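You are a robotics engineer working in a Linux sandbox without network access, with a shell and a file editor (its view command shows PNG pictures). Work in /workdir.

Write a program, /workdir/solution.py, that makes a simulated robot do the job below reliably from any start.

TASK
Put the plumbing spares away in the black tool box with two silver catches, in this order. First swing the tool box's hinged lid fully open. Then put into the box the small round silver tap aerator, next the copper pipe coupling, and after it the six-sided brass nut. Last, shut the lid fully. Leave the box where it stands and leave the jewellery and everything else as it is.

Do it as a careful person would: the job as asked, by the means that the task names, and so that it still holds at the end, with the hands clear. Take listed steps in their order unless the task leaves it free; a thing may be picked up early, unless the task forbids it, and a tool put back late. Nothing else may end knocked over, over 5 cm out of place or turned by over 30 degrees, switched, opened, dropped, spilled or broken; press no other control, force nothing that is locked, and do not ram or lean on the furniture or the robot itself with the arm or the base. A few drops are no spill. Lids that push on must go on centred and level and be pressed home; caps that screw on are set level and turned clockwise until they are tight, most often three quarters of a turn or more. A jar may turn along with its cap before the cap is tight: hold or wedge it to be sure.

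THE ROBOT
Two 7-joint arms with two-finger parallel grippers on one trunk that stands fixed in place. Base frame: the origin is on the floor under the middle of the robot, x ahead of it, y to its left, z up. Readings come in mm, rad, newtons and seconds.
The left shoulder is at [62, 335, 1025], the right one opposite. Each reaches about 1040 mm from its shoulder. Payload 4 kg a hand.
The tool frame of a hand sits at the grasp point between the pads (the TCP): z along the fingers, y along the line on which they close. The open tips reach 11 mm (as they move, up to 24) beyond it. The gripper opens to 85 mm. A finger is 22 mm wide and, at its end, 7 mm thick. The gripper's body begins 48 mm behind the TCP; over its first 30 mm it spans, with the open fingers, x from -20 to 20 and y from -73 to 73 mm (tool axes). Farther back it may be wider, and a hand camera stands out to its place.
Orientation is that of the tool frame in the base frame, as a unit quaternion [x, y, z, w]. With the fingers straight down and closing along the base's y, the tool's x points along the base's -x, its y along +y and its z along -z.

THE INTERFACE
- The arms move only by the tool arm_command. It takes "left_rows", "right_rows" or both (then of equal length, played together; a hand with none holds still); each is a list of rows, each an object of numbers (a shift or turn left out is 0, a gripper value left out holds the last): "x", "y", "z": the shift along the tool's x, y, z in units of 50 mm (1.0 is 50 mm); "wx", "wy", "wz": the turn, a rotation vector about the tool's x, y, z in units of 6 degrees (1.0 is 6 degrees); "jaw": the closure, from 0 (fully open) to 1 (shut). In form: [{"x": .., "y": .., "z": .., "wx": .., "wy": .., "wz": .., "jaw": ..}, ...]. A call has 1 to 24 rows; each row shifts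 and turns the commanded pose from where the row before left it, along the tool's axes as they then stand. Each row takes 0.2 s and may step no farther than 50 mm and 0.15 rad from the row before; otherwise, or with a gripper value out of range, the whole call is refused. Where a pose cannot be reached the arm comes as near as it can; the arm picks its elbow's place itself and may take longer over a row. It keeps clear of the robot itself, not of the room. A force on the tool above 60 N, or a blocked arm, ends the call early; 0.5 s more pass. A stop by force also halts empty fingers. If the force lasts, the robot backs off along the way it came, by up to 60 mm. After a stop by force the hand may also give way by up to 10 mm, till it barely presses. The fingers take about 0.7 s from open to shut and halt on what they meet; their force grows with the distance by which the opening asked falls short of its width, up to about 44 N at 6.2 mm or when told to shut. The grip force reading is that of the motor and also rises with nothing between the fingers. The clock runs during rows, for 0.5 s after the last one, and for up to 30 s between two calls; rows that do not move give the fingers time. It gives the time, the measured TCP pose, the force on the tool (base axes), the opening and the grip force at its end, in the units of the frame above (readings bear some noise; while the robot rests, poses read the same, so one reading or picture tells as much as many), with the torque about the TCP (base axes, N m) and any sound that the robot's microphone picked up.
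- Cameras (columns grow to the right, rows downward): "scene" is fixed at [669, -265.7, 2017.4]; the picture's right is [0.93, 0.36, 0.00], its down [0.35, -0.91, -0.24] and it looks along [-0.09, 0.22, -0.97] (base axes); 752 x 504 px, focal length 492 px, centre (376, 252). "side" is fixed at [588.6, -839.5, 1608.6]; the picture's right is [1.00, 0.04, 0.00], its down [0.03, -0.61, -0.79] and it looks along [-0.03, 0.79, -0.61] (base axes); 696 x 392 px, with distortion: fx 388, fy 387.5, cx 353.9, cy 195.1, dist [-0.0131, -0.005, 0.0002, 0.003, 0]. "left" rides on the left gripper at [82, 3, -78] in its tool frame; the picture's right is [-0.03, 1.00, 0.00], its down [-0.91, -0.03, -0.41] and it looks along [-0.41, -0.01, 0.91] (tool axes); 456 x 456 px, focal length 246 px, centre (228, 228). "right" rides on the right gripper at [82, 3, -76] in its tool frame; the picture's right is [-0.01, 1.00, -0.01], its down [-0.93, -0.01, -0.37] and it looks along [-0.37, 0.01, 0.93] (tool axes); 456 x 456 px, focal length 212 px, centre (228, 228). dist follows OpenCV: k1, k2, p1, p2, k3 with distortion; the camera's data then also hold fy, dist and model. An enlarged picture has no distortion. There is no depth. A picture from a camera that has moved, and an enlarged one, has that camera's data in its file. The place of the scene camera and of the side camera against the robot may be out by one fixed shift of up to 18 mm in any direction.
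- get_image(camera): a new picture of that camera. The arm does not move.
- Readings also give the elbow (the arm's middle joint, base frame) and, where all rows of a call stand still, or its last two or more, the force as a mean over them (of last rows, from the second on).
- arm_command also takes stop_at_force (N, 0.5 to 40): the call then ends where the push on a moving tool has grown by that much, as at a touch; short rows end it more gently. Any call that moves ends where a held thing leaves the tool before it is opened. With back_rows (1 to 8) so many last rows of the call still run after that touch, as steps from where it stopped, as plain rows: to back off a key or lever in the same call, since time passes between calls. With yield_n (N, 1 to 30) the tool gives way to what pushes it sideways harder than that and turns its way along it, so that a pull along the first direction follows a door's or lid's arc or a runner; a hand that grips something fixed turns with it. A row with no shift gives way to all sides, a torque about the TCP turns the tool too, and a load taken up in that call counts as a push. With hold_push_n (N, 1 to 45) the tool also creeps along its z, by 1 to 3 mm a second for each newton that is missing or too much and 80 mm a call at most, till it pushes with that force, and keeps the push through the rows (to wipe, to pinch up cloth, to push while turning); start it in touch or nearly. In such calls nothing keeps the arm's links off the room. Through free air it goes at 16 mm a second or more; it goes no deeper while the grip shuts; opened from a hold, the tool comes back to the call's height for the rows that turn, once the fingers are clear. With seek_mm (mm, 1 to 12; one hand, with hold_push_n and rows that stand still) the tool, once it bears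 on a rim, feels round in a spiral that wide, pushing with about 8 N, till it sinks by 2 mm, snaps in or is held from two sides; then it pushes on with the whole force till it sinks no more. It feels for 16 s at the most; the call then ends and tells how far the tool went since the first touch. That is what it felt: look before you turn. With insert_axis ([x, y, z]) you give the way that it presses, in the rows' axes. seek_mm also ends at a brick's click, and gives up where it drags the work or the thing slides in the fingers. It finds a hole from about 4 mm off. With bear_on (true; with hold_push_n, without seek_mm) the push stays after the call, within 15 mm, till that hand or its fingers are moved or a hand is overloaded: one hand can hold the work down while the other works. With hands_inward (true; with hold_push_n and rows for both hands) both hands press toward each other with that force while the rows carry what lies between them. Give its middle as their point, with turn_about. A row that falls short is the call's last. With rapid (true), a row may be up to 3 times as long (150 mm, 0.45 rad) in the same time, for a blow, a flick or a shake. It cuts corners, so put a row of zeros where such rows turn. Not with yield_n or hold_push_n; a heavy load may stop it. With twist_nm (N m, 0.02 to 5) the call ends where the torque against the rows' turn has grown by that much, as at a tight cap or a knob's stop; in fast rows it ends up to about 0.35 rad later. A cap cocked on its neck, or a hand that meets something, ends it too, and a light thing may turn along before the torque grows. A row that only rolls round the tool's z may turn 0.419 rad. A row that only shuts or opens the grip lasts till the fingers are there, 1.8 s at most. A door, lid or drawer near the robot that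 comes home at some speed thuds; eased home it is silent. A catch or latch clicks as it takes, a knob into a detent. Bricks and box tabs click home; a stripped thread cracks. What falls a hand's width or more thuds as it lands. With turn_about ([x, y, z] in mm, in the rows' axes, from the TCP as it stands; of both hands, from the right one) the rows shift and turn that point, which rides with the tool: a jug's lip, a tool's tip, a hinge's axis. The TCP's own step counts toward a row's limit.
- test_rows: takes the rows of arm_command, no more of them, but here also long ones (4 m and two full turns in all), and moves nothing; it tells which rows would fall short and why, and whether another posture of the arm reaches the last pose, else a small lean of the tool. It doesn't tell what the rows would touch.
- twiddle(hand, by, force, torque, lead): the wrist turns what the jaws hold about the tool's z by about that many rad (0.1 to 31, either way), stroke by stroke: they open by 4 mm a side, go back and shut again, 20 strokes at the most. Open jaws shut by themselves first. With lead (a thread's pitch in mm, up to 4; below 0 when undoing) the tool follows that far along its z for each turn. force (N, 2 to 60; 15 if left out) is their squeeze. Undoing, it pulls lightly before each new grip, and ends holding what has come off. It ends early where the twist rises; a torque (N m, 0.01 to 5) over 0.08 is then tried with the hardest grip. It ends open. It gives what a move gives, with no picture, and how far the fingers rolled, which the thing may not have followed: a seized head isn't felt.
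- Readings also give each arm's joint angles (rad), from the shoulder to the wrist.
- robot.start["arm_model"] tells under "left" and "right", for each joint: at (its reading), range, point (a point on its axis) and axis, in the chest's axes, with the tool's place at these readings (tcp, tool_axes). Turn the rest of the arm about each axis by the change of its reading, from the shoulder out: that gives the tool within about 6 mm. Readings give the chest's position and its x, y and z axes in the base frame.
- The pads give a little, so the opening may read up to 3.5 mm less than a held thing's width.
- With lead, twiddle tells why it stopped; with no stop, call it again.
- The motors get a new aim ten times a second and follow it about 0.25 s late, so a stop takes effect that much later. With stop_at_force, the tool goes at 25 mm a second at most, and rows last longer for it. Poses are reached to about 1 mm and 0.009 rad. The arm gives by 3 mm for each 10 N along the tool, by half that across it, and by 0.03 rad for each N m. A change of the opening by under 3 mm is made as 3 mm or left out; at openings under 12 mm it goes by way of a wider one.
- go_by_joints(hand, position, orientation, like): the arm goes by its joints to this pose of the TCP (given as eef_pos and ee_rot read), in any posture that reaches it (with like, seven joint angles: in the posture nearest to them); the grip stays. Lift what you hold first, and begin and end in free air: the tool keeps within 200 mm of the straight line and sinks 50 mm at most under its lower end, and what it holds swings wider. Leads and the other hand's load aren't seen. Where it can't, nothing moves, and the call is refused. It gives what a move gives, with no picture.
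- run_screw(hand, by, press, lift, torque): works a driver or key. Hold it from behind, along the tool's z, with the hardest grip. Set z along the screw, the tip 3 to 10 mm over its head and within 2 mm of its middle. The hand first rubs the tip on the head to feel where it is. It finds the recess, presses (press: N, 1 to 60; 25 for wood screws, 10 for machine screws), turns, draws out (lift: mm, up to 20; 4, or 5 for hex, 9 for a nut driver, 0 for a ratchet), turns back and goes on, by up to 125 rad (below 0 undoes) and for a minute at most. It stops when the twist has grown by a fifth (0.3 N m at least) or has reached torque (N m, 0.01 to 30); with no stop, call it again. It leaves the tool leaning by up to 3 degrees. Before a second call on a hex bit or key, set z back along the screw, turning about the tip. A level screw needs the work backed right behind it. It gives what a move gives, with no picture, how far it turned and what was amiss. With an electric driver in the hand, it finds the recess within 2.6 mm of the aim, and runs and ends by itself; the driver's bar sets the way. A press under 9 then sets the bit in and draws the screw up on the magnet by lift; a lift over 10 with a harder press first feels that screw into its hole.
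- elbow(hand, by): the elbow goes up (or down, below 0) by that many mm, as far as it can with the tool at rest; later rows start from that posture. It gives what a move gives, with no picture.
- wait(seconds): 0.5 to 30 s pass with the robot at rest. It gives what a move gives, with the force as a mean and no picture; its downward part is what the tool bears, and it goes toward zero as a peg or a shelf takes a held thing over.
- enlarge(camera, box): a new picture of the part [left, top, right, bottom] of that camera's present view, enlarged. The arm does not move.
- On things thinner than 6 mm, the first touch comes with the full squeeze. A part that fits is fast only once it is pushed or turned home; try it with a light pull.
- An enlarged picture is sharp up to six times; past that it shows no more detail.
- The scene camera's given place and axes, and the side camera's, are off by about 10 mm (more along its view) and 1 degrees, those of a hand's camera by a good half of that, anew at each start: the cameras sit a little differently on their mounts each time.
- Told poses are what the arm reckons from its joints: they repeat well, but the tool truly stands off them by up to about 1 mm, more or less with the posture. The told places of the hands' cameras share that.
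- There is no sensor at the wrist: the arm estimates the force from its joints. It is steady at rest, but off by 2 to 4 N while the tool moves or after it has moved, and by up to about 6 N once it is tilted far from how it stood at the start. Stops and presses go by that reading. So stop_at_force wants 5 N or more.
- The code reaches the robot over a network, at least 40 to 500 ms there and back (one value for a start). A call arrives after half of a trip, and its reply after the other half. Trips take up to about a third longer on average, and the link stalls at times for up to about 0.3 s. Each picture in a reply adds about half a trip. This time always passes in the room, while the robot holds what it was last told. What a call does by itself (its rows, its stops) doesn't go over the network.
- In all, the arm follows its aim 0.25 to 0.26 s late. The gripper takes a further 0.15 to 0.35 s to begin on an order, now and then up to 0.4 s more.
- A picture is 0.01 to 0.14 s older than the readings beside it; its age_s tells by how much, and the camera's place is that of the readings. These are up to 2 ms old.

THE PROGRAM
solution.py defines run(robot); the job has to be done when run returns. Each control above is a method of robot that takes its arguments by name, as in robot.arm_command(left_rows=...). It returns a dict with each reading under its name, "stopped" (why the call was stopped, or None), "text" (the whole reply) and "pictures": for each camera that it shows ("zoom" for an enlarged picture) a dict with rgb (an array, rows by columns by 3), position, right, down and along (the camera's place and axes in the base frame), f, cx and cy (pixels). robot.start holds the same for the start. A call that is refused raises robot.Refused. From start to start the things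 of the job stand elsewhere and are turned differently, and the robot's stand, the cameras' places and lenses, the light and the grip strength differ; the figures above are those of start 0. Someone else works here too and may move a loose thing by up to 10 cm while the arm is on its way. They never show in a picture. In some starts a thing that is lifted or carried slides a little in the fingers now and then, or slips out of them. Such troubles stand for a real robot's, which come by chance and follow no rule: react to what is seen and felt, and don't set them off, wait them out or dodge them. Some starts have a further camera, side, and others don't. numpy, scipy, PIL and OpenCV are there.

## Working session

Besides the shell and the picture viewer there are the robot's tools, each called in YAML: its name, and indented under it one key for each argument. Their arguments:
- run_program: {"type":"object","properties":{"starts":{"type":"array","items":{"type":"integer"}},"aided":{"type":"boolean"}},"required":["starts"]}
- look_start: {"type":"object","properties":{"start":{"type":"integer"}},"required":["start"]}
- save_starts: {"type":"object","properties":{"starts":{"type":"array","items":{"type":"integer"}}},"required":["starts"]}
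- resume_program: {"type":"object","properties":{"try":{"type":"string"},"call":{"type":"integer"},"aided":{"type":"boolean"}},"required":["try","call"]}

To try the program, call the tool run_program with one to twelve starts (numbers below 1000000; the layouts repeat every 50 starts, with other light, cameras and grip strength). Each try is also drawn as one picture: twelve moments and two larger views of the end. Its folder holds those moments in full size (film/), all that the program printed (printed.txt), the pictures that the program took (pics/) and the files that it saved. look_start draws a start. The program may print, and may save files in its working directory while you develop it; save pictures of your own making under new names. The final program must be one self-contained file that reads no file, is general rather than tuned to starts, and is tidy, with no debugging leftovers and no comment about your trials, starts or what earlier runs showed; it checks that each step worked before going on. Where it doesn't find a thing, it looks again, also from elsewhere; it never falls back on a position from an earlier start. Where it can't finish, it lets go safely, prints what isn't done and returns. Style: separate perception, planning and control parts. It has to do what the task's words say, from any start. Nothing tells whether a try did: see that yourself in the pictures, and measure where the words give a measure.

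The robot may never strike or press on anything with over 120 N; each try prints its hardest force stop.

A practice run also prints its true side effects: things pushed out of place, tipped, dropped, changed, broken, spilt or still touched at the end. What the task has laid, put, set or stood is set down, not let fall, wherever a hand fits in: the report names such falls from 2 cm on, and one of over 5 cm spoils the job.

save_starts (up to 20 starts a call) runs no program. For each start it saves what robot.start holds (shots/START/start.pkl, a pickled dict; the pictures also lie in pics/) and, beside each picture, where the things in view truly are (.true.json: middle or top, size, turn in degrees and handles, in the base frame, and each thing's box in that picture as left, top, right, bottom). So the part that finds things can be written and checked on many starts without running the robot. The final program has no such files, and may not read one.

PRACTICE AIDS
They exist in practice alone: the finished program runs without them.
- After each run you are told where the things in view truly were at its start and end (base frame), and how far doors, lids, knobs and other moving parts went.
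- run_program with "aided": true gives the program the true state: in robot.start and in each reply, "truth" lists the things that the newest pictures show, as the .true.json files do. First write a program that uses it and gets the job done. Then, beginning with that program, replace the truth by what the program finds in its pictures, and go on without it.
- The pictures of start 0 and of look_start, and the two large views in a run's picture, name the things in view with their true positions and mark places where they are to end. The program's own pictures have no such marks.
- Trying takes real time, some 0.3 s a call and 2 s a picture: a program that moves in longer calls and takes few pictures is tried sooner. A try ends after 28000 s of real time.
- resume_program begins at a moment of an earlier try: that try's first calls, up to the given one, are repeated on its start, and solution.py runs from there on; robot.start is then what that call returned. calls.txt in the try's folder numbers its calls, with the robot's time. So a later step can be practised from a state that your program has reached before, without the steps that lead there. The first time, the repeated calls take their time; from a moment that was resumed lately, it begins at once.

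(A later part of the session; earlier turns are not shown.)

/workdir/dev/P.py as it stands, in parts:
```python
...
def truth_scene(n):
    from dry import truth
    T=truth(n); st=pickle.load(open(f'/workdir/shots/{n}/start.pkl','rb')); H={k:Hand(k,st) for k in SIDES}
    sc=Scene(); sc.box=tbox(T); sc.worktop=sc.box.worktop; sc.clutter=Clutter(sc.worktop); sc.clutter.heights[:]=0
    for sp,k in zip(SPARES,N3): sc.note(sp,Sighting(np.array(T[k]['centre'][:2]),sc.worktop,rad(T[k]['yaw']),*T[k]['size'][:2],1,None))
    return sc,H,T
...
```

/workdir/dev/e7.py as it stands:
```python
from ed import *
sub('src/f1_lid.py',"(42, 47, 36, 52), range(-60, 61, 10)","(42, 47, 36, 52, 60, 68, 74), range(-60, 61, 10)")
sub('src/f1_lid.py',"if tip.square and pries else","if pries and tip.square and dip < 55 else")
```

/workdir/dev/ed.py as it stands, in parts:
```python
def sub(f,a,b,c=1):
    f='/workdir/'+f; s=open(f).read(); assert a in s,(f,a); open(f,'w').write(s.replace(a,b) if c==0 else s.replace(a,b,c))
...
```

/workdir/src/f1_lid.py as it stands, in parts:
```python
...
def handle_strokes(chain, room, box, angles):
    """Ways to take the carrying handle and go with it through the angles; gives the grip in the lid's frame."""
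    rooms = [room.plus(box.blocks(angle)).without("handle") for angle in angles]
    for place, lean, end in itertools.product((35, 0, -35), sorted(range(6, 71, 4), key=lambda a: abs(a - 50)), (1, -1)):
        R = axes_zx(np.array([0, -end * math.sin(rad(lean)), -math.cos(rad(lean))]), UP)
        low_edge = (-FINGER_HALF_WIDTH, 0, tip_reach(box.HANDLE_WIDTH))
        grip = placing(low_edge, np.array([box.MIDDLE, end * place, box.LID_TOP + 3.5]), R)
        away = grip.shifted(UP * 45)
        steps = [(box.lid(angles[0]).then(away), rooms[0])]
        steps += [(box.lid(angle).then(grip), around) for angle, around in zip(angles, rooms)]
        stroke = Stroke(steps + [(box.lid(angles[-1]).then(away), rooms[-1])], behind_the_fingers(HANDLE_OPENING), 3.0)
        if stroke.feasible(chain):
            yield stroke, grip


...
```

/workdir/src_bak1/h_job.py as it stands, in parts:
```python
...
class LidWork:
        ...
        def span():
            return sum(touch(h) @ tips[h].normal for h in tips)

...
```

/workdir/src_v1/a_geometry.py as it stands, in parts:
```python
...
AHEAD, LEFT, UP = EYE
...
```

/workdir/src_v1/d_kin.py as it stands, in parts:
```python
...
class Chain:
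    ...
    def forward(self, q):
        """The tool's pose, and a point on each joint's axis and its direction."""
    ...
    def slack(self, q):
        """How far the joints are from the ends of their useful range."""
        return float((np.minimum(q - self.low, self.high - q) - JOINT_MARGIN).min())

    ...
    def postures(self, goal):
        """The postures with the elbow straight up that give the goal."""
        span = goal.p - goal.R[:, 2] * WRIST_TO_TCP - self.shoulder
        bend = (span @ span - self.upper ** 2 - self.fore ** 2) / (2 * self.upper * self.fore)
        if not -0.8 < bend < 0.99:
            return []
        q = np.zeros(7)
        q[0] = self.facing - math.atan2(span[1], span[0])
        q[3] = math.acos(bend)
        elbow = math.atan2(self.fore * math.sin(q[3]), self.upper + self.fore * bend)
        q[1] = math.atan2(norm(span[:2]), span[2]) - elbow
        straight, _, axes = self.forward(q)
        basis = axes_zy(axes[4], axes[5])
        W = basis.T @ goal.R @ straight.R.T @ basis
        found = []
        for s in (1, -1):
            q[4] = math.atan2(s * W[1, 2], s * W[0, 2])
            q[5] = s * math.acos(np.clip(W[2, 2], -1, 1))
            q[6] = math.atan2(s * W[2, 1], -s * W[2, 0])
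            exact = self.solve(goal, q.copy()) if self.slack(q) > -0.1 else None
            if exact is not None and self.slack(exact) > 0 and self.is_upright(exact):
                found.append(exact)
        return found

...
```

```bash
cd /workdir && cat dev/P.py dev/ed.py dev/tplan.py; cat src/f2_carry.py src/f3_views.py src/h3_spares.py
```

```text
"""loads all src pieces + data helpers"""
import glob,pickle,time,sys,os
from sheet import sheet
VERB=[0]
def DEBUG(*a):
    if VERB[0]: print(*[round(float(x),2) if isinstance(x,(float,np.floating)) else x for x in a])
for _f in sorted(glob.glob('/workdir/src/*.py')): exec(compile(open(_f).read(),_f,'exec'))
exec(open('/workdir/dev/xbase.py').read())
STARTS=sorted(int(os.path.basename(f).split('_')[0]) for f in glob.glob('/workdir/data/*_shut.pkl'))
def load(n,kind='shut',cams=None):
    D=pickle.load(open(f'/workdir/data/{n}_{kind}.pkl','rb')); cams=cams or {k:Camera(k) for k in ('scene','left','right')}
    H={k:Hand(k,D['start']) for k in SIDES}; T={}; V=[]
    for s in D['shots']:
        balls=np.vstack([H[k].chain.balls(s['qs'][k],hand_balls(85)) for k in SIDES])
        V.append(View(cams[s['side']],s['pic'],balls))
        for t in s['truth'] or []: T[t['name']]=t
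    return V,T,cams,H
def calibrated(n,kind='shut'):
    f=f'/workdir/data/{n}_cal.pkl'
    if not os.path.exists(f):
        V,T,cams,H=load(n); z=calibrate(V,810.,50); pickle.dump((z,{k:c.error for k,c in cams.items()}),open(f,'wb'))
    z,E=pickle.load(open(f,'rb')); V,T,cams,H=load(n,kind)
    for k in E: cams[k].error=E[k]
    return V,T,z,H
def tbox(T):
    B=true_box(T['tool box lid']); c=B.world([106.5,0,0]); return ToolBox(c[0],c[1],math.atan2(B.R[1,0],B.R[0,0]),B.p[2]-124)
def show(a): 
    a=np.asarray(a)
    if a.dtype==bool: a=a*255
    a=np.clip(a,0,255).astype(np.uint8)[::-1,::-1]
    return np.ascontiguousarray(a[:,:,::-1] if a.ndim==3 else np.dstack([a]*3))
def scene_of(V,z):
    sc=Scene(); sc.worktop=z; sc.update_box(V); sc.clutter=Clutter(z); sc.take_in(V)
    for sp in SPARES:
        c=sc.candidates(sp,V)
        if c: sc.note(sp,c[0])
    return sc
def draw(sc,view=None):
    G=Clutter.GRID
    im=cv2.applyColorMap((np.searchsorted(Clutter.LEVELS,sc.relief.heights)*28).astype(np.uint8),cv2.COLORMAP_TURBO)
    for b in sc.box.blocks(ToolBox.OPEN)+[spare_block(*i) for i in sc.spares.items()]:
        cv2.polylines(im,[cv2.convexHull(G.index(b.corners()[:,:2])[:,::-1].round().astype(np.int32))],True,(255,255,255) if b.name!='lid' else (0,255,255))
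    return np.ascontiguousarray(im[::-1,::-1])
N3=('scaled tap aerator','copper coupling','brass union nut')
class FR: pass
def truth_scene(n):
    from dry import truth
    T=truth(n); st=pickle.load(open(f'/workdir/shots/{n}/start.pkl','rb')); H={k:Hand(k,st) for k in SIDES}
    sc=Scene(); sc.box=tbox(T); sc.worktop=sc.box.worktop; sc.clutter=Clutter(sc.worktop); sc.clutter.heights[:]=0
    for sp,k in zip(SPARES,N3): sc.note(sp,Sighting(np.array(T[k]['centre'][:2]),sc.worktop,rad(T[k]['yaw']),*T[k]['size'][:2],1,None))
    return sc,H,T
def rec(d):
    d=sorted(glob.glob(f'/workdir/runs/*{d}' if '_' in str(d) else f'/workdir/runs/*_start{d}'))[-1]
    R=pickle.load(open(d+'/rec.pkl','rb')); R['dir']=d; R['cams']={k:Camera(k) for k in ('scene','left','right')}
    R['V']=[View(R['cams'][s['side']],s['pic'],s['balls']) for s in R['shots']]; R['T']=[{t['name']:t for t in s['truth']} for s in R['shots']]
    return R
def recal(d):
    R=rec(d); C=pickle.load(open(R['dir']+'/cal.pkl','rb')); R.update(z=C['z'],bare=C['bare'],edge=C['edge'])
    for k,(e,c) in C['cams'].items(): R['cams'][k].error=e; R['cams'][k].cast=c
    return R
RUNS=sorted(os.path.basename(os.path.dirname(f)) for f in glob.glob('/workdir/runs/*/rec.pkl'))
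def rscene(d):
    R=recal(d); V=[R['V'][i] for i in R['events'][0][1]]; sc=scene_of(V,R['z']); sc.cameras=R['cams']; sc.lid=0.
    return sc,{k:Hand(k,R['start']) for k in SIDES},R
def sub(f,a,b,c=1):
    f='/workdir/'+f; s=open(f).read(); assert a in s,(f,a); open(f,'w').write(s.replace(a,b) if c==0 else s.replace(a,b,c))
def between(f,a,b,new):
    """replace from the start of a up to (not including) b; b None = end"""
    f='/workdir/'+f; s=open(f).read(); i=s.index(a); j=s.index(b,i+1) if b else len(s); open(f,'w').write(s[:i]+new+s[j:])
"""plays the planning of the spares on a scene without moving"""
from P import *
class W(SpareWork):
    def _approach(s,F): return F[0] if F else None
    def _carry(s,spare,f):
        old=s.scene.spares.pop(spare); p=f.puts[0]; ch=f.hand.chain; sc=s.scene
        way=Router(ch,np.vstack([hand_balls(f.grip.width),f.grip.load]),sc.room(),functools.partial(exposure,sc,f.grip.load)).route(f.posture,f.stroke.start,p[0].start,lambda q:p[0].works_from(ch,q))
        c=p[1].world(f.grip.load[:3]); s.scene.note(spare,old._replace(xy=c[:2],yaw=old.yaw+turn_vector(axes_zy(UP,p[1].R[:,1])@axes_zy(UP,f.grip.pose.R[:,1]).T)[2]))
        e=exposure(sc,f.grip.load,way)
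        out.append('%s:%s%.0f%s%s'%(spare.name[0],f.hand.side[0]+('^' if f.grip.tilt and f.grip.out[2]==1 else ''),f.cost,' e%.0f h%.0f'%(e,max(x.p[2] for x in way)-sc.worktop) if e>5 else '','' if s.scene.is_in_box(spare) else '@%d,%d'%tuple(c[:2]))); return True
for n in [int(a) for a in sys.argv[1:]]:
    sc,H,R=rscene(n)
    rig=FR(); rig.hands=H; lk=FR(); lk.look_at=lambda *a:[]; w=W(rig,None,lk,sc); out=[]; t=time.time()
    try:
        w.clear_the_lid(); sc.lid=ToolBox.OPEN; out.append('|')
        for sp in SPARES: w.put_away(sp)
    except Trouble as e: out.append(str(e))
    print(n,*out,'%.0fs'%(time.time()-t),flush=True)
# ----------------------------------------------------------------------------
# Planning: taking and putting the spares
# ----------------------------------------------------------------------------

STAND_OFF = 75.0
TIP_GAP = 2.5
TILTS = (0, 12, -12, 24, 36, 48, 60)


class Grip(namedtuple("Grip", "pose tilt centre lift width opening out")):
    """A hand around a spare, whose centre lies `lift` above what it rests on. The hand leaves along `out`."""

    @property
    def stand_off(self):
        return self.pose.shifted(self.out * STAND_OFF)

    @property
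    def load(self):
        """A ball around the spare, in the tool's axes."""
        return np.array([*self.pose.local(self.centre), 20.0])

    def is_like(self, other):
        return norm(self.centre - other.centre) < 12 and abs(self.pose.R[:, 1] @ other.pose.R[:, 1]) > math.cos(rad(35))

    def moved_to(self, xy):
        shift = np.array([*(xy - self.centre[:2]), 0])
        return self._replace(pose=self.pose.shifted(shift), centre=self.centre + shift)


def leaning(bearing, tilt):
    """Tool axes that close level, with the fingers tilted from the plumb line toward the bearing."""
    x, y, z = heading(bearing, -tilt), heading(bearing - math.pi / 2), heading(bearing, math.pi / 2 - tilt)
    return np.column_stack([x, y, z])


def bearing_from(chain, place):
    return math.atan2(place[1] - chain.shoulder[1], place[0] - chain.shoulder[0])


def ways_to_hold(spare, sighting, step):
    """Bearings of the hand that suit the spare, each with the gripped width, the length along the pads and a cost."""
    if sighting.is_round:
        period = 360 / spare.corners if spare.corners else 1
        return [(sighting.yaw + rad(a), sighting.length, sighting.length, angle_between(a, 0, period) / 7)
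                for a in range(0, 360, step)]
    sizes = (sighting.width, sighting.length)
    return [(sighting.yaw + rad(k * 90 + skew), sizes[k % 2] + abs(skew) / 3, sizes[1 - k % 2],
             6 * (k % 2) + (skew / 6) ** 2)
            for k in range(4) for skew in range(-15, 16, step)]


def grips(spare, sighting, finely):
    """Grips on the spare, each with a cost. The fine choice also has rolled, off-centre and narrow ones."""
    lift = spare.height / 2
    centre = np.array([*sighting.xy, sighting.floor + lift])
    if finely:
        choices = itertools.product(ways_to_hold(spare, sighting, 5), range(-24, 73, 6), (0, 9, -9), (0, 1, -1), (11,))
    else:
        choices = itertools.product(ways_to_hold(spare, sighting, 15), TILTS, (0,), (0,), (20, 11))
    for (bearing, width, length, cost), tilt, roll, slide, play in choices:
        side = 1 if tilt >= 0 else -1
        R = leaning(bearing, rad(tilt))
        R = turn(heading(bearing) * rad(roll)) @ R if roll else R
        ahead = slide * (length / 2 - 8) - side * FINGER_HALF_WIDTH * (1 - abs(tilt) / 45)
        up = TIP_GAP - lift + abs(R[2, 1]) * (width + play) / 2
        pose = placing((-side * FINGER_HALF_WIDTH, 0, tip_reach(width)), centre + UP * up + heading(bearing) * ahead, R)
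        cost += (tilt / 20) ** 2 + 0.7 * (20 - play) + abs(roll) + (15 if sighting.is_round else 5) * abs(slide)
        yield Grip(pose, tilt, centre, lift, width, width + play, -R[:, 2]), cost


def take_strokes(chain, room, spare, sighting, finely=False, drawback=lambda grip: 0):
    """Ways for one arm to take the spare as (cost, stroke, grip), the best first."""
    room = room.without(spare.name)
    beside = room.without("worktop")
    choices = []
    for grip, cost in grips(spare, sighting, finely):
        facing = grip.pose.R[:, 1] @ heading(bearing_from(chain, grip.centre) - math.pi / 2)
        stretch = chain.stretch(grip.pose)
        if facing > -0.8 and stretch < FULL_STRETCH:
            fingers = beside.gaps(placed(finger_balls(grip.opening), grip.pose))
            body = room.gaps(placed(behind_the_fingers(grip.opening), grip.pose))
            cost += 2 * (1 - facing) + 60 * max(stretch - 0.93, 0)
            cost += 2 * max(10 - fingers.min(), 0) + 0.4 * np.maximum([15, 35] - body, 0).sum()
            if min(fingers[0], body[0]) > 2:
                choices.append((cost + drawback(grip), grip))
                plumb = grip._replace(out=UP)
                if fingers.min() > 15 and drawback(plumb) < drawback(grip) - 1:
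                    choices.append((cost + drawback(plumb) + 0.5, plumb))
    for cost, grip in sorted(choices, key=lambda c: c[0]):
        steps = [(pose, room) for pose in [grip.stand_off, *sample([grip.stand_off, grip.pose], mm=19)]]
        stroke = Stroke(steps, behind_the_fingers(grip.opening), 2.0)
        if stroke.feasible(chain):
            yield cost, stroke, grip


def put_strokes(chain, room, grip, spots, height):
    """Ways to lower the held spare from this height onto one of the spots; gives the tool's last pose."""
    balls, beside = behind_the_fingers(grip.opening), room.without("worktop")
    ends = np.vstack([finger_balls(grip.opening), grip.load])
    choices = itertools.product(enumerate(spots), range(-105, 106, 15), (*TILTS, 18, 30, 42))
    for (_, spot), twist, tilt in sorted(choices, key=lambda c: c[0][0] / 2 + abs(c[1]) / 15 + abs(c[2] - grip.tilt)):
        pose = placing(grip.load[:3], spot + UP * grip.lift, leaning(bearing_from(chain, spot) + rad(twist), rad(tilt)))
        if chain.stretch(pose) > 0.975 or room.clearance(placed(balls, pose)) < 8:
            continue
        for out in (UP, pose.R[:, 2] / pose.R[2, 2]):
            way = [pose.shifted(out * up) for up in np.linspace(height, 0, 6)]
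            stroke = Stroke([(step, room) for step in way], balls, 8.0)
            if all(beside.gaps(placed(ends, step))[0] > 4 for step in way) and stroke.feasible(chain):
                yield stroke, pose
                break


def spots_in_box(box, taken):
    """Places on the floor of the box, first those near its middle and well away from what lies there."""
    def cost(spot):
        x, y, _ = np.abs(box.pose.local(spot) - [box.MIDDLE, 0, 0])
        return 2 * x + y + sum(8 * max(70 - norm(spot[:2] - xy), 0) for xy in taken)

    offsets = itertools.product((0, -30, 30, -55, 55), range(-150, 151, 30))
    spots = [box.pose.world([box.MIDDLE + x, y, box.FLOOR - box.HINGE_HEIGHT]) for x, y in offsets]
    return sorted((spot for spot in spots if all(norm(spot[:2] - xy) > 36 for xy in taken)), key=cost)


def spots_on_worktop(scene):
    """Places with bare worktop all round, and with free air above them also when the lid stands open."""
    clutter, stride = scene.clutter, np.s_[::20, ::20]
    spots = clutter.GRID.at(scene.worktop)[stride][shrink(grow(clutter.bare, 2), 25)[stride]].astype(float)
    blocks = scene.box.blocks(scene.box.OPEN) + [spare_block(*item) for item in scene.spares.items()]
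    return [spot for spot in spots if min(b.distance(spot + UP * up) for b in blocks for up in (0, 150, 300)) > 70]


# ----------------------------------------------------------------------------
# Planning: which hand carries a spare, and where to
# ----------------------------------------------------------------------------

OVER_THE_RIM = 165.0
PUT_CHOICES = 10
SAFE_EXPOSURE = 5.0
EASY_COST, AWKWARD_COST = 15.0, 25.0
Fetch = namedtuple("Fetch", "cost hand stroke grip posture puts", defaults=[None, ()])


def least_cost(fetches):
    return min((fetch.cost for fetch in fetches), default=math.inf)


class FetchPlanner:
    """Chooses the hand, the grip and the place to which a spare is carried."""

    def __init__(self, scene, hands):
        self.scene, self.hands, self.failed = scene, hands, []

    def is_in_the_lids_way(self, spare):
        """Whether the spare could hardly be taken from where it lies once the lid stands open."""
        later = least_cost(self.takes(spare, ToolBox.OPEN))
        if later <= AWKWARD_COST:
            return False
        return later > 2 * AWKWARD_COST or later > least_cost(self.takes(spare, self.scene.lid)) + 10

    def takes(self, spare, lid):
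        """The best few ways for each hand to take the spare, with the lid at this angle."""
        sighting, room, found = self.scene.spares[spare], self._room(lid), []
        for finely in (False, True):
            if least_cost(found) > EASY_COST:
                for hand in self.hands:
                    strokes = take_strokes(hand.chain, room, spare, sighting, finely, self._drawback)
                    found += [Fetch(cost, hand, stroke, grip) for cost, stroke, grip in itertools.islice(strokes, 3)]
        return found

    def into_box(self, spare, takes):
        return self._with_puts(spare, takes, self._spots_in_box(spare), OVER_THE_RIM)

    def aside(self, spare, takes):
        """Ways to carry the spare to a bare place at which a hand that reaches well into the box can take it."""
        sighting, room = self.scene.spares[spare], self._room(ToolBox.OPEN)
        grip, _ = next(grips(spare, sighting, False))
        targets = self._spots_in_box(spare)[::2]
        reach = {chain: sum(any(put_strokes(chain, room, grip, [spot], OVER_THE_RIM)) for spot in targets)
                 for chain in (hand.chain for hand in self.hands)}

        def cost_for(chain, spot):
            there = sighting._replace(xy=spot[:2], yaw=bearing_from(chain, spot))
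            return next(take_strokes(chain, room, spare, there), [math.inf])[0] + 10 / reach[chain]

        def cost(spot):
            onward = min((cost_for(chain, spot) for chain in reach if reach[chain]), default=math.inf)
            return onward + norm(spot[:2] - sighting.xy) / 80 + 6 * self.scene.clutter.brink(spot)

        rated = sorted(((cost(spot), spot) for spot in spots_on_worktop(self.scene)), key=lambda pair: pair[0])
        return self._with_puts(spare, takes, [spot for rating, spot in rated if rating < AWKWARD_COST + 5], STAND_OFF)

    def _drawback(self, grip):
        """What speaks against a grip: that one like it has failed, or that it draws the spare toward the edge."""
        brink = self.scene.clutter.brink
        outward = max(brink(grip.centre + grip.out * STAND_OFF) - brink(grip.centre), 0)
        return 8 * (sum(map(grip.is_like, self.failed)) + outward)

    def _room(self, lid):
        return self.scene.surroundings().plus(self.scene.box.blocks(lid)).giving(30)

    def _spots_in_box(self, spare):
        return spots_in_box(self.scene.box, [s.xy for other, s in self.scene.spares.items() if other != spare])

    def _with_puts(self, spare, takes, spots, height):
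        """Those of the takes after which the hand has a way to one of the spots, the best first."""
        room, unable, whole = self._room(self.scene.lid).without(spare.name), set(), []
        for fetch in sorted(takes, key=lambda fetch: fetch.cost):
            chain = fetch.hand.chain
            strokes = () if chain in unable else put_strokes(chain, room, fetch.grip, spots, height)
            puts = list(itertools.islice(strokes, PUT_CHOICES))
            if puts:
                fetch = fetch._replace(cost=fetch.cost + 8 / len(puts), puts=puts)
                whole += [fetch._replace(posture=q) for q in fetch.stroke.postures(chain)]
            else:
                unable.add(chain)
        kept = list(filter(None, (self._routed(fetch, room, fetch.puts, Router.PLAIN_WAYS) for fetch in whole)))
        for hand in self.hands:
            for fetch in [fetch for fetch in whole if fetch.hand is hand][:3]:
                if fetch.cost + EASY_COST < least_cost(kept):
                    puts = sorted(fetch.puts,
                                  key=lambda put: min(norm(q - fetch.posture) for q in put[0].postures(hand.chain)))
                    kept += filter(None, [self._routed(fetch, room, puts[:2], None)])
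        return sorted(kept, key=lambda fetch: fetch.cost + norm(fetch.hand.pose.p - fetch.grip.centre) / 300)

    def _routed(self, fetch, room, puts, tries):
        """The fetch with the safest of these puts first and the risk of its way in the cost; None if it has no way."""
        chain, load = fetch.hand.chain, fetch.grip.load
        balls = np.vstack([hand_balls(fetch.grip.width), load])
        router = Router(chain, balls, room.giving(0), functools.partial(exposure, self.scene, load))
        least, best = math.inf, None
        for stroke, pose in puts:
            suits = functools.partial(stroke.works_from, chain)
            way = least > SAFE_EXPOSURE and router.route(fetch.posture, fetch.stroke.start, stroke.start, suits, tries)
            if way and router.cost(way) < least:
                least, best = router.cost(way), (stroke, pose)
        return best and fetch._replace(cost=fetch.cost + max(least - SAFE_EXPOSURE, 0) / 2, puts=[best, *fetch.puts])


# ----------------------------------------------------------------------------
# Planning: where to look from
# ----------------------------------------------------------------------------

SURVEY = {"left": [((650, 540, 1200), (790, 280)), ((610, 430, 1300), (820, 460)),
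                   ((600, 210, 1330), (820, 170)), ((610, -50, 1290), (790, -200))],
          "right": [((590, -400, 1270), (800, -400)), ((700, -380, 1240), (830, -60)),
                    ((620, -170, 1300), (830, -100)), ((600, 60, 1310), (800, 200))]}


def survey_poses(side, shift=(0, 0, 0)):
    """Poses from which one hand's camera takes in its half of the worktop."""
    return [placing(CAMERA_PLACE, np.add(eye, shift), axes_zx(np.subtract([*target, COUNTER_HEIGHT], eye), UP))
            for eye, target in SURVEY[side]]


def look_strokes(chain, room, target, reach, avoid=()):
    """Poses that show the ground within `reach` of the target, from no place to avoid; the best view first."""
    patch = Grid(target[:2] - reach, target[:2] + reach + 1, reach / 6)
    screens = [b for b in room.blocks if b.name in ("box", "lid") and b.pose.p[2] > target[2]]
    choices = []
    for twist, tilt, distance in itertools.product(range(-90, 91, 30), (15, 30, 0, 45, -15), (240, 320, 420)):
        bearing = bearing_from(chain, target) + rad(twist)
        eye = target - leaning(bearing, rad(tilt))[:, 2] * (distance + reach / 2)
        if all(unit(eye - target) @ unit(other - target) < math.cos(0.3) for other in avoid):
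            hidden = shadow(screens, eye, patch, target[2]).mean()
            cost = 300 * hidden + abs(twist) / 5 + abs(tilt - 15) / 2 + distance / 10
            for lean in (12, 30):
                choices.append((cost + lean / 2, placing(CAMERA_PLACE, eye, leaning(bearing, rad(tilt + lean)))))
    for _, pose in sorted(choices, key=lambda c: c[0]):
        stroke = Stroke([(pose, room)], hand_balls(FULL_OPENING), 20.0)
        if stroke.feasible(chain):
            yield stroke, pose


def rest_pose(side):
    s = 1 if side == "left" else -1
    return Pose(np.array([350.0, s * 640, 1250]), axes_zx(heading(s * 0.8, rad(82)), UP))


# ----------------------------------------------------------------------------
# Control: the spares
# ----------------------------------------------------------------------------


class SpareWork:
    """Picks the spares up and sets them down."""

    def __init__(self, rig, mover, looker, scene):
        self.rig, self.mover, self.looker, self.scene = rig, mover, looker, scene
        self.planner = FetchPlanner(scene, list(rig.hands.values()))

    def clear_the_lid(self):
        for spare in SPARES:
            for _ in range(4):
                in_the_way = spare in self.scene.spares and self.planner.is_in_the_lids_way(spare)
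                fetch = in_the_way and self._approach_to_set_aside(spare)
                if not fetch or self._carry(spare, fetch):
                    break

    def put_away(self, spare):
        """Brings the spare into the box, by way of a better place on the worktop if the straight way is awkward."""
        scene, was_set_down = self.scene, False
        for _ in range(10):
            if spare not in scene.spares and not self.looker.search(spare):
                raise Trouble(f"the {spare.name} is not in sight")
            takes = self.planner.takes(spare, scene.lid)
            direct = self.planner.into_box(spare, takes)
            limit = math.inf if was_set_down else max(AWKWARD_COST, least_cost(takes) + 10)
            fetch = self._approach([f for f in direct if f.cost <= limit])
            if not fetch and scene.is_in_box(spare):
                return
            fetch = fetch or self._approach_to_set_aside(spare) or self._approach([f for f in direct if f.cost > limit])
            if not fetch:
                raise Trouble(f"no hand can get at the {spare.name}")
            was_set_down = self._carry(spare, fetch)
            if was_set_down and scene.is_in_box(spare):
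                return
        raise Trouble(f"the {spare.name} cannot be brought into the box")

    def _approach(self, fetches):
        """Brings a hand to the start of the first fetch that it can reach, and returns that fetch."""
        def suits(fetch, q):
            return np.abs(q - fetch.posture).max() < 1.6 and fetch.stroke.works_from(fetch.hand.chain, q)

        for fetch in fetches:
            self.mover.rest(self.rig.other(fetch.hand))
            self.rig.set_opening(fetch.grip.opening, fetch.hand)
            if self.mover.travel(fetch.hand, fetch.stroke.start, functools.partial(suits, fetch)):
                return fetch
        return None

    def _approach_to_set_aside(self, spare):
        if least_cost(self.planner.takes(spare, self.scene.lid)) > AWKWARD_COST:
            self.scene.take_in(self.looker.look_at(self.scene.spares[spare].xy, 90))
        return self._approach(self.planner.aside(spare, self.planner.takes(spare, self.scene.lid)))

    def _carry(self, spare, fetch):
        """Takes the spare, sets it down and sees where it lies afterwards; tells whether it was set down."""
        hand, expected = fetch.hand, self.scene.spares[spare]
        if not self.looker.confirm(spare, hand, expected.xy) or not self.scene.spares[spare].lies_like(expected):
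            return False
        grip = fetch.grip.moved_to(self.scene.spares.pop(spare).xy)
        try:
            if self._take(hand, grip):
                place = self._put(hand, grip, fetch.puts + [(Stroke([(grip.stand_off, None)], None, 0), grip.pose)])
                if not self.looker.confirm(spare, hand, place[:2]) and spare not in self.scene.spares:
                    self.scene.note(spare, expected._replace(xy=place[:2], floor=place[2] - grip.lift))
                return True
            self.planner.failed.append(grip)
            self.looker.search(spare, grip.centre[:2], hand)
        except Slip:
            self.rig.withdraw({hand: hand.pose.shifted(-hand.pose.R[:, 2] * 15)})
            self.looker.search(spare, hand.pose.p[:2], hand)
        return False

    def _take(self, hand, grip):
        """Goes in from the stand-off, grips and comes back; tells whether it holds something of the right width."""
        halfway = grip.pose.shifted(grip.out * STAND_OFF / 2)
        if self.rig.move(hand, halfway, grip.pose, mm=5, stop_at_force=10) or norm(hand.pose.p - grip.pose.p) < 4:
            self.rig.set_opening(0, hand)
            if EMPTY_OPENING < hand.opening < grip.width + 7:
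                hand.load = grip.load
            else:
                self.rig.set_opening(grip.opening, hand)
        self.rig.withdraw({hand: grip.stand_off}, mm=15)
        return hand.load is not None

    def _put(self, hand, grip, puts):
        """Sets the held spare down in the first way that is open; returns where its centre is."""
        pose = self.mover.begin(hand, puts, tries=len(puts))
        if pose is None:
            raise Trouble("a hand finds no way to set its spare down")
        above = hand.aim
        self.rig.withdraw({hand: pose.shifted((above.p - pose.p) * 20 / (above.p - pose.p)[2])}, mm=20)
        if not self.rig.feel(hand, pose):
            self.rig.feel(hand, pose.shifted(-UP * 10))
        place = hand.pose.world(grip.load[:3])
        self.rig.release(hand)
        self.rig.withdraw({hand: above}, mm=20)
        return place


# ----------------------------------------------------------------------------
# The job
# ----------------------------------------------------------------------------


def run(robot):
    rig, scene = Rig(robot), Scene()
    mover = Mover(rig, scene)
    looker = Looker(rig, mover, scene)
    lid, spares = LidWork(rig, mover, looker, scene), SpareWork(rig, mover, looker, scene)
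    steps = [("find the box and the spares", looker.survey),
             ("make room for the lid", spares.clear_the_lid),
             ("open the lid", lid.open),
             *[(f"put the {spare.name} into the box", functools.partial(spares.put_away, spare)) for spare in SPARES],
             ("shut the lid", lid.shut)]
    try:
        while steps:
            steps[0][1]()
            steps.pop(0)
        print("The spares are in the tool box and its lid is shut.")
    except (Trouble, robot.Refused) as trouble:
        print(f"Stopped: {trouble}. Not done: {'; '.join(name for name, _ in steps)}.")
        rig.let_go()
    mover.rest()
```

```bash
cd /workdir && cat src/g_rig.py src/c4_scene.py src/b_things.py; cat dev/xbase.py dev/xlog.py; nproc
```

```text
# ----------------------------------------------------------------------------
# Control: the robot
# ----------------------------------------------------------------------------

ROWS_PER_CALL = 24
EMPTY_OPENING = 7.0
PAD_GIVE = 0.8


class Slip(Trouble):
    """What a hand held has left it."""


class Hand:
    """One arm with its latest readings, the pose that it was last told and a ball around what it holds."""

    def __init__(self, side, start):
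        self.side = side
        chest = Pose(np.array(start["chest position"], float), np.array(start["chest axes"], float).T)
        self.chain = Chain(start["arm_model"][side], chest)
        self.read(start)
        self.aim, self.load, self.visited = self.pose, None, []

    def read(self, reply):
        def value(name):
            return np.array(reply[f"{self.side}_{name}"], float)

        self.pose = Pose(value("eef_pos"), Rotation.from_quat(value("ee_rot")).as_matrix())
        self.q = value("joint angles")
        self.force = value("mean force" if f"{self.side}_mean force" in reply else "ft_force")
        self.opening = float(value("gripper_width"))

    def balls(self):
        return np.vstack([hand_balls(self.opening)] + ([] if self.load is None else [self.load]))

    def body(self):
        return self.chain.balls(self.q, self.balls())


class Rig:
    """Plays poses on the two arms."""

    def __init__(self, robot):
        self.robot = robot
        self.hands = {side: Hand(side, robot.start) for side in SIDES}
        self.clicked = False

    def other(self, hand):
        return self.hands[SIDES[hand.side == "left"]]

    def take(self, reply):
        """Reads a reply; tells whether the call ran through as it was asked."""
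        text = reply["text"]
        self.clicked |= "click" in text
        for hand in self.hands.values():
            hand.read(reply)
            if reply["stopped"] or f"{hand.side} hand out of reach" in text:
                hand.aim = hand.pose
        for hand in self.hands.values():
            if hand.load is not None and hand.opening < EMPTY_OPENING:
                hand.load = None
                raise Slip("a spare slipped out of the fingers")
        return not reply["stopped"] and "out of reach" not in text

    def play(self, paths, settle=0, **options):
        """Plays one row for each pose of each hand's path, and `settle` still rows after them."""
        count = max(map(len, paths.values())) + settle
        for first in range(0, count, ROWS_PER_CALL):
            rows = {}
            for hand, poses in paths.items():
                steps = range(first, min(count, first + ROWS_PER_CALL))
                rows[f"{hand.side}_rows"] = [self._row(hand, poses[min(i, len(poses) - 1)]) for i in steps]
            if not self.take(self.robot.arm_command(**rows, **options)):
                return False
        return True

    def move(self, hand, *corners, mm=40.0, angle=0.13, **options):
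        return self.play({hand: sample([hand.aim, *corners], mm, angle)}, **options)

    def move_together(self, goals, mm=10.0, angle=0.03, **options):
        count = max(len(sample([hand.aim, goal], mm, angle)) for hand, goal in goals.items())
        return self.play({hand: hand.aim.steps_to(goal, count) for hand, goal in goals.items()}, **options)

    def feel(self, hand, goal):
        """Moves gently toward the goal till the hand has been stopped twice at the same place; tells whether it was."""
        for _ in range(5):
            before = hand.pose.p
            if self.move(hand, goal, mm=2, stop_at_force=6):
                return False
            if norm(hand.pose.p - before) < 1:
                break
        return True

    def withdraw(self, goals, mm=5.0):
        """Moves away from a contact, again if the call is cut short as the load comes off."""
        return any(self.move_together(goals, mm=mm, angle=0.06, settle=1) for _ in range(3))

    def set_opening(self, opening, *hands):
        rows = [{"jaw": float(np.clip(1 - opening / FULL_OPENING, 0, 1))}, {"x": 0.0}, {"x": 0.0}]
        if any(abs(hand.opening - opening) > 2 for hand in hands):
            self.take(self.robot.arm_command(**{f"{hand.side}_rows": rows for hand in hands}))

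    def release(self, hand):
        hand.load = None
        self.set_opening(hand.opening + 14, hand)

    def let_go(self):
        """Lowers whatever a hand still holds till it rests, and leaves it there."""
        for hand in self.hands.values():
            if hand.load is not None:
                above, hand.load = hand.pose, None
                self.feel(hand, above.shifted(-UP * 500))
                self.release(hand)
                self.withdraw({hand: above}, mm=20)

    def raise_elbow(self, hand):
        self.take(self.robot.elbow(hand=hand.side, by=300))

    def picture(self, camera, window=None):
        if window is None:
            return self.robot.get_image(camera=camera)["pictures"][camera]
        return self.robot.enlarge(camera=camera, box=window)["pictures"]["zoom"]

    @staticmethod
    def _row(hand, pose):
        shift = hand.aim.local(pose.p) / 50
        swing = turn_vector(hand.aim.R.T @ pose.R) / rad(6)
        hand.aim = pose
        return dict(zip(("x", "y", "z", "wx", "wy", "wz"), map(float, [*shift, *swing])))


# ----------------------------------------------------------------------------
# Perception: the scene as a whole
# ----------------------------------------------------------------------------

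BASE = Pose(np.zeros(3), EYE)
COUNTER_HEIGHT = 810.0
TRUNK = block("trunk", BASE, (-40, -40, 0), (40, 40, 2000))
OUT_OF_BOUNDS = block("bounds", BASE, (540, -2000, 0), (1500, WORK_AREA[0][1], 1240))


def spare_block(spare, sighting, margin=0.0):
    half = np.array([sighting.length / 2 + margin, sighting.width / 2 + margin, spare.height / 2])
    return Block(spare.name, Pose(np.array([*sighting.xy, sighting.floor + half[2]]), turn(UP * sighting.yaw)), half)


class Scene:
    """What is known so far of the worktop and of the things on it."""

    def __init__(self):
        self.cameras = {name: Camera(name) for name in ("scene", *SIDES)}
        self.worktop, self.clutter, self.relief = COUNTER_HEIGHT, None, None
        self.box, self.home, self.lid = None, None, 0.0
        self.spares = {}

    def surroundings(self):
        """The room without the tool box. Until the clutter is known, all the air that it might fill is kept out of."""
        top = self.worktop + (0 if self.relief else Clutter.LEVELS[-1] + 25)
        known = [spare_block(spare, sighting) for spare, sighting in self.spares.items()]
        worktop = block("worktop", BASE, (WORK_AREA[0][0], -2000, 0), (1500, 2000, top))
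        return Room([worktop, TRUNK, OUT_OF_BOUNDS, *known], self.relief)

    def room(self):
        return self.surroundings().plus(self.box.blocks(self.lid) if self.box else [])

    def establish(self, views, felt_height=None):
        """Works out the cameras, the worktop, the box and the clutter from a survey; tells whether it could."""
        height = calibrate(views, self.worktop, 50.0) if felt_height is None else calibrate(views, felt_height, 0.02)
        if height is None:
            return False
        self.worktop = height
        if not self.update_box(views):
            return False
        self.home, self.clutter = self.box, Clutter(self.worktop)
        self.take_in(views)
        return True

    def update_box(self, views):
        box, lid = observe_box(views, self.worktop, self.box)
        if box:
            self.box, self.lid = box, lid
        return box is not None

    def take_in(self, views):
        """Carves the clutter with these views, and leaves the things of the job out of it."""
        if views:
            self.clutter.add(views, self.box.blocks(self.lid))
        spares = [spare_block(*item, margin=10) for item in self.spares.items()]
        self.clutter.leave_out([self.box.ground_plan(8), *spares])
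        self.relief = self.clutter.relief()

    def note(self, spare, sighting):
        self.spares[spare] = sighting
        self.take_in([])

    def is_in_box(self, spare):
        return spare in self.spares and self.box.covers(self.spares[spare].xy)

    def candidates(self, spare, views, near=None):
        """Where the views may show the spare, on the worktop or in the open box; the likeliest place first."""
        grid = Grid(*WORK_AREA, 1.5) if near is None else Grid(near - 60, near + 60, 0.75)
        blocks, found = self.box.blocks(self.lid), []
        for s in merge([s for view in views for s in sight(view, spare, grid, self.worktop, blocks)]):
            if self.box.covers(s.xy):
                found.append(s._replace(floor=self.worktop + self.box.FLOOR))
            elif self.clutter.inland(s.xy) > -20:
                found.append(s._replace(score=s.score * ramp(self.clutter.bare_share(s.xy), -0.1, 0.4)))
        return sorted((s for s in found if s.score > 0.15), key=lambda s: -s.score)


def stands_out(candidates):
    """Whether the first of the candidates is surely the spare."""
    scores = [s.score for s in candidates] + [0, 0]
    return scores[0] > 0.8 + 1.5 * scores[1]


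# ----------------------------------------------------------------------------
# The things of the job
# ----------------------------------------------------------------------------


class ToolBox:
    """The tool box. Its origin is the middle of the hinge, x points to the catches, y runs along the hinge."""

    HINGE_HEIGHT = 124.0
    REAR, FRONT, END = 2.0, 211.0, 199.0
    MIDDLE = (REAR + FRONT) / 2
    SEAM, LID_TOP = -1.0, 54.0
    HANDLE_TOP, HANDLE_WIDTH, HANDLE_END = 73.0, 22.5, 83.0
    WALL, FLOOR = 8.0, 4.0
    AJAR, OPEN = rad(2.3), rad(105)

    def __init__(self, x, y, yaw, worktop):
        self.centre, self.yaw, self.worktop = np.array([x, y]), yaw, worktop
        self.front, self.along = heading(yaw), heading(yaw + math.pi / 2)
        hinge = np.array([x, y, worktop + self.HINGE_HEIGHT]) - self.front * self.MIDDLE
        self.pose = Pose(hinge, np.column_stack([self.front, self.along, UP]))

    def toward(self, other, share):
        """This box after it has slid this share of the way to where the other stands."""
        yaw = self.yaw + share * math.remainder(other.yaw - self.yaw, 2 * math.pi)
        return ToolBox(*(self.centre + share * (other.centre - self.centre)), yaw, self.worktop)

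    def lid(self, angle):
        return self.pose.turned(-self.along * angle, self.pose.p)

    def ground_plan(self, margin=0.0):
        low = (self.REAR - margin, -self.END - margin, -self.HINGE_HEIGHT)
        return block("box", self.pose, low, (self.FRONT + margin, self.END + margin, 0))

    def covers(self, xy, margin=0.0):
        return self.ground_plan(margin).distance([*xy, self.worktop + 60]) < 0

    def blocks(self, angle):
        """The walls, the catches, the lid and its handle, with the rounded corners left off."""
        rear, front, end, foot, wall, cut = self.REAR, self.FRONT, self.END, -self.HINGE_HEIGHT, self.WALL, 11.0
        lid, top, grip = self.lid(angle), self.LID_TOP, self.HANDLE_WIDTH / 2
        return [block("box", self.pose, (rear, cut - end, foot), (rear + wall, end - cut, 0)),
                block("box", self.pose, (front - wall, cut - end, foot), (front, end - cut, 0)),
                block("box", self.pose, (rear + cut, -end, foot), (front - cut, wall - end, 0)),
                block("box", self.pose, (rear + cut, end - wall, foot), (front - cut, end, 0)),
                block("box", self.pose, (front, 88, -55), (front + 7, 138, -4)),
                block("box", self.pose, (front, -138, -55), (front + 7, -88, -4)),
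                block("lid", lid, (rear, cut - end, 0), (front, end - cut, top)),
                block("lid", lid, (rear + cut, 1 - end, 0), (front - cut, end - 1, top)),
                block("lid", lid, (front, -35, 0), (front + 6, 35, 10)),
                block("handle", lid, (self.MIDDLE - grip, -self.HANDLE_END, top),
                      (self.MIDDLE + grip, self.HANDLE_END, self.HANDLE_TOP))]


Spare = namedtuple("Spare", "name metal height look_height outlines corners")
SPARES = (Spare("tap aerator", "silver", 20.0, 19.0, ((25, 25, 0.6), (26, 20, 0.7)), 0),
          Spare("copper coupling", "copper", 18.0, 9.0, ((39, 17, 1.0), (44, 17, 1.0)), 0),
          Spare("brass nut", "brass", 13.0, 11.0, ((28, 26, 1.0), (28, 14, 0.4)), 6))


import pickle
np.set_printoptions(precision=2,suppress=True,linewidth=200)
def notes(t): return [l[:100] for l in t.split('\n') if l.split(':')[0].replace(' ','_').split('_')[0] not in ('time','left','right','chest','stops') or 'reach' in l]
_take=Rig.take
def take(s,reply):
    if reply['stopped'] or ('out of reach' in reply['text'] and 'row 1' not in reply['text']):
        print('STOP',round(reply['time']),notes(reply['text']),[(np.round(reply[k+'_eef_pos']).tolist(),np.round(reply[k+'_ft_force']).tolist()) for k in SIDES])
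    return _take(s,reply)
Rig.take=take
def lid_truth(rep):
    for t in rep.get('truth',[]):
        if t['name']=='tool box lid': return t
def true_box(t):
    a=-unit(t['axis']); a[2]=0; a=unit(a)
    if t['now']<30:
        f=np.array(t['handles'][0])-t['pivot']; f[2]=0; a=cross(UP,unit(f))
    return Pose(np.array(t['pivot'],float),np.column_stack([cross(a,UP),a,UP]))
def simple_room(B):
    O=Pose(np.zeros(3),EYE); z=B.p[2]-124
    return [block('top',O,(380,-2000,0),(1500,2000,z+25)),block('pole',O,(-40,-40,0),(40,40,2000)),block('box',B,(4,-196,-124),(209,196,54)),block('handle',B,(95,-85,50),(118,85,74))]
def travel(rig,hand,goal,blocks,then=()):
    o=rig.other(hand); room=Room(blocks,o.chain.balls(o.q,hand_balls(o.opening)))
    path=Router(hand.chain,hand_balls(hand.opening),room).route(hand.q,hand.aim,goal,lambda q: not then or hand.chain.follow(sample([goal,*then]),q) is not None)
    if path is None: raise Trouble('no route '+hand.side)
    if not rig.play({hand:path}): print('travel',notes(rig.text))


# ---- development logging ----
import time as _time
NAMES=dict(zip([s.name for s in SPARES],('scaled tap aerator','copper coupling','brass union nut')))
REC=dict(shots=[],events=[]); TRUE={}; PHASE=['survey']; DETAIL=[]
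def log(*a): DETAIL.append(' '.join(str(x) for x in a))
def say(*a): print(*a); log(*a)
def wrap(cls,name,after=None,before=None):
    f=getattr(cls,name)
    def g(s,*a,**k):
        if before: before(s,*a,**k)
        r=f(s,*a,**k)
        if after: after(s,r,*a,**k)
        return r
    setattr(cls,name,g)
def picture(s,camera,window=None):
    r=s.robot.get_image(camera=camera) if window is None else s.robot.enlarge(camera=camera,box=window)
    pic=r['pictures'][camera if window is None else 'zoom']
    for t in r.get('truth') or []: TRUE[t['name']]=t
    REC['shots'].append(dict(side=camera,zoom=window,pic=pic,truth=list(TRUE.values()),seen=[t['name'] for t in r.get('truth') or []],phase=PHASE[0],balls=np.vstack([h.body() for h in s.hands.values()]),qs={k:h.q for k,h in s.hands.items()}))
    return pic
Rig.picture=picture
def _snap(s,v,*a): v.n=len(REC['shots'])-1
wrap(Looker,'snap',_snap)
def _box(s,ok,views):
    REC['events'].append(('box',[v.n for v in views]))
    t=TRUE.get('tool box lid')
    if t and ok:
        B=true_box(t); REC.setdefault('B0',B); e=B.local(s.box.pose.world([106.5,0,0]))-[106.5,0,0]; dy=math.degrees(turn_vector(B.R.T@s.box.pose.R)[2]); mv=norm(B.p-REC['B0'].p)
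        (say if np.abs(e[:2]).max()>5 or (abs(e[2])>2 and s.clutter) or abs(dy)>1.3 or mv>18 or abs(math.degrees(s.lid)-t['now'])>(3.5 if s.lid>1 else 1.5) else log)('box err',e.round(1),'%.1f lid %.0f/%.1f moved %.0f'%(dy,math.degrees(s.lid),t['now'],mv))
    else: (log if ok else say)('box',ok,ok and (s.box.centre.round(),round(math.degrees(s.box.yaw),1),round(math.degrees(s.lid))))
wrap(Scene,'update_box',_box)
def _cand(s,r,spare,views,near=None):
    REC['events'].append(('cand',spare.name,[v.n for v in views],near))
    t=TRUE.get(NAMES[spare.name]); c=np.array(t['centre'][:2]) if t else 0
    odd=(not r and near is not None) or (r and t and norm(r[0].xy-c)>5 and r[0].score>.5)
    (say if odd else log)('cand',spare.name[-4:],[v.n for v in views][-2:],[('%.2f'%x.score,(x.xy-c).round(1).tolist(),'%dx%d'%(x.length,x.width)) for x in r[:2]],t and round(t['centre'][2]-s.worktop,1))
wrap(Scene,'candidates',_cand)
wrap(Looker,'search',before=lambda s,sp,near=None,h=None: say('SEARCH',sp.name,near))
wrap(Mover,'travel',lambda s,r,h,g,*a: r or say('no travel',PHASE[0],h.side,g.p.round()))
def _pry(s,r,g):
    t=lid_truth(s.rig.robot.get_image(camera='scene')) if TRUE else None
    (log if r else say)('pry',r,t and (t['now'],REC['B0'].local(t['pivot']).round(1)))
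wrap(Pry,'run',_pry)
wrap(Pry,'_go',lambda s,r,*a,**k: log(' go',a,k,'span %.1f'%s._span(),[(float((s._touch(h)-b.spot)[2].round(1)),h.force.round().tolist()) for h,b in s.blades.items()]))
wrap(LidWork,'open',before=lambda s:PHASE.__setitem__(0,'open'))
wrap(LidWork,'shut',before=lambda s:PHASE.__setitem__(0,'shut'))
wrap(LidWork,'_swing_between_hands',lambda s,r,room,a: r and (say if room.give else log)('between hands',room.give))
wrap(LidWork,'_swing_by_handle',lambda s,r,room,a: r and (say if room.give else log)('by handle',room.give))
wrap(LidWork,'_press_home',lambda s,r:(log if r else say)('press',r))
wrap(SpareWork,'put_away',before=lambda s,sp:PHASE.__setitem__(0,sp.name))
wrap(SpareWork,'_approach_to_set_aside',before=lambda s,sp:say('ASIDE',sp.name))
wrap(SpareWork,'_carry',before=lambda s,sp,x:(say if x.cost>15 else log)('carry',sp.name,x.hand.side,round(x.cost),x.grip.tilt,'plumb' if x.grip.tilt and x.grip.out[2]==1 else '',round(x.grip.width),round(x.grip.opening),len(x.puts)))
wrap(SpareWork,'_take',lambda s,r,h,g:(log if r else say)('take',r,h.opening))
wrap(SpareWork,'_put',lambda s,r,h,g,*a:log('put at floor %.1f'%(r[2]-g.lift-s.scene.worktop)))
def _tk(s,reply):
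    log('  t%.0f'%reply['time'],*['%s %s f%s w%.1f'%(k[0],np.round(reply[k+'_eef_pos']).astype(int),np.round(reply[k+'_ft_force']).astype(int),reply[k+'_gripper_width']) for k in SIDES],*notes(reply['text']))
    if reply['stopped'] and 'as was asked' not in reply['text'] or ('out of reach' in reply['text'] and 'row 1' not in reply['text']):
        print('STOP',PHASE[0],round(reply['time']),[n[:60] for n in notes(reply['text'])])
Rig.take=_take; wrap(Rig,'take',before=_tk)
_run=run
def run(robot):
    t=_time.process_time()
    for x in robot.start.get('truth') or []: TRUE[x['name']]=x
    try: _run(robot)
    finally:
        REC['start']={k:v for k,v in robot.start.items() if k!='pictures'}; REC.pop('B0',0)
        log('cpu %.0f s, %d pictures'%(_time.process_time()-t,len(REC['shots'])))
        pickle.dump(REC,open('rec.pkl','wb')); open('detail.txt','w').write('\n'.join(DETAIL))
_play=Rig.play
def play(s,paths,settle=0,**k):
    if k.get('stop_at_force')==12 and settle==2: say('tight',PHASE[0],[len(p) for p in paths.values()])
    r=_play(s,paths,settle,**k)
    if k.get('stop_at_force')==12 and settle==2 and not r: say('TOUCH')
    return r
Rig.play=play
2
```

```bash
cd /workdir/dev && export OMP_NUM_THREADS=1 OPENBLAS_NUM_THREADS=1 && cat > tpost.py <<'E'
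from P import *
sc,H,T=truth_scene(32)
g=np.random.default_rng(0)
for k,h in H.items():
    c=h.chain; ok=0; n=0; bad=[]
    print(k,'facing',c.facing,'axis0',c.axes[0].round(2),'low',c.low,'high',c.high, 'shoulder',c.shoulder)
    while n<300:
        q=g.uniform(c.low+0.15,c.high-0.15); q[2]=0; q[1]=g.uniform(.15,1.2); q[3]=g.uniform(.4,2.0)
        if c.slack(q)<=0.02: continue
        n+=1; r=c.postures(c.forward(q)[0])
        if any(np.abs(p-q).max()<0.1 for p in r): ok+=1
        else: bad.append(round(q[0],2))
    print(ok,n,sorted(bad)[::max(1,len(bad)//15)])
E
python3 tpost.py
python3 - <<'E'
from ed import *
sub('src/d_kin.py',"q[0] = self.facing - math.atan2(span[1], span[0])","q[0] = np.sign(self.axes[0] @ UP) * (math.atan2(span[1], span[0]) - self.facing)")
E
python3 tpost.py
```

```text
left facing -0.00044168058440846575 axis0 [ 0.  0. -1.] low [-3.05 -2.2  -3.05  0.03 -3.05 -2.04 -3.05] high [3.05 2.2  3.05 2.53 3.05 2.04 3.05] shoulder [  60.16  329.87 1024.7 ]
298 300 [np.float64(0.88), np.float64(2.04)]
right facing -0.0005592830963440878 axis0 [0. 0. 1.] low [-3.05 -2.2  -3.05  0.03 -3.05 -2.04 -3.05] high [3.05 2.2  3.05 2.53 3.05 2.04 3.05] shoulder [  59.84 -330.13 1024.7 ]
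26 300 [np.float64(-2.9), np.float64(-2.58), np.float64(-2.19), np.float64(-1.81), np.float64(-1.46), np.float64(-1.17), np.float64(-0.86), np.float64(-0.54), np.float64(0.25), np.float64(0.7), np.float64(1.03), np.float64(1.57), np.float64(1.86), np.float64(2.13), np.float64(2.46), np.float64(2.8)]
left facing -0.00044168058440846575 axis0 [ 0.  0. -1.] low [-3.05 -2.2  -3.05  0.03 -3.05 -2.04 -3.05] high [3.05 2.2  3.05 2.53 3.05 2.04 3.05] shoulder [  60.16  329.87 1024.7 ]
298 300 [np.float64(0.88), np.float64(2.04)]
right facing -0.0005592830963440878 axis0 [0. 0. 1.] low [-3.05 -2.2  -3.05  0.03 -3.05 -2.04 -3.05] high [3.05 2.2  3.05 2.53 3.05 2.04 3.05] shoulder [  59.84 -330.13 1024.7 ]
297 300 [np.float64(-1.25), np.float64(0.49), np.float64(2.46)]
```

```bash
cd /workdir/dev && export OMP_NUM_THREADS=1 OPENBLAS_NUM_THREADS=1 && python3 - <<'E'
from ed import *
sub('src/f1_lid.py',"""    for place, lean, end in itertools.product((35, 0, -35), sorted(range(6, 71, 4), key=lambda a: abs(a - 50)), (1, -1)):
""","""    leans = sorted(range(6, 71, 4), key=lambda lean: abs(lean - 50))
    for place, lean, end in itertools.product((35, 0, -35), leans, (1, -1)):
""")
E
time python3 boot.py
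```

```text
[(775, 201, 9, '!B'), (628, 241, 59, '!h'), (565, 360, 57, '!h'), (783, 217, 4, '!B'), (677, 315, 62, '!h'), (759, 193, 213, ' -'), (740, 218, -31, '!h')]
real	1m36.095s
user	3m6.144s
sys	0m0.081s
```

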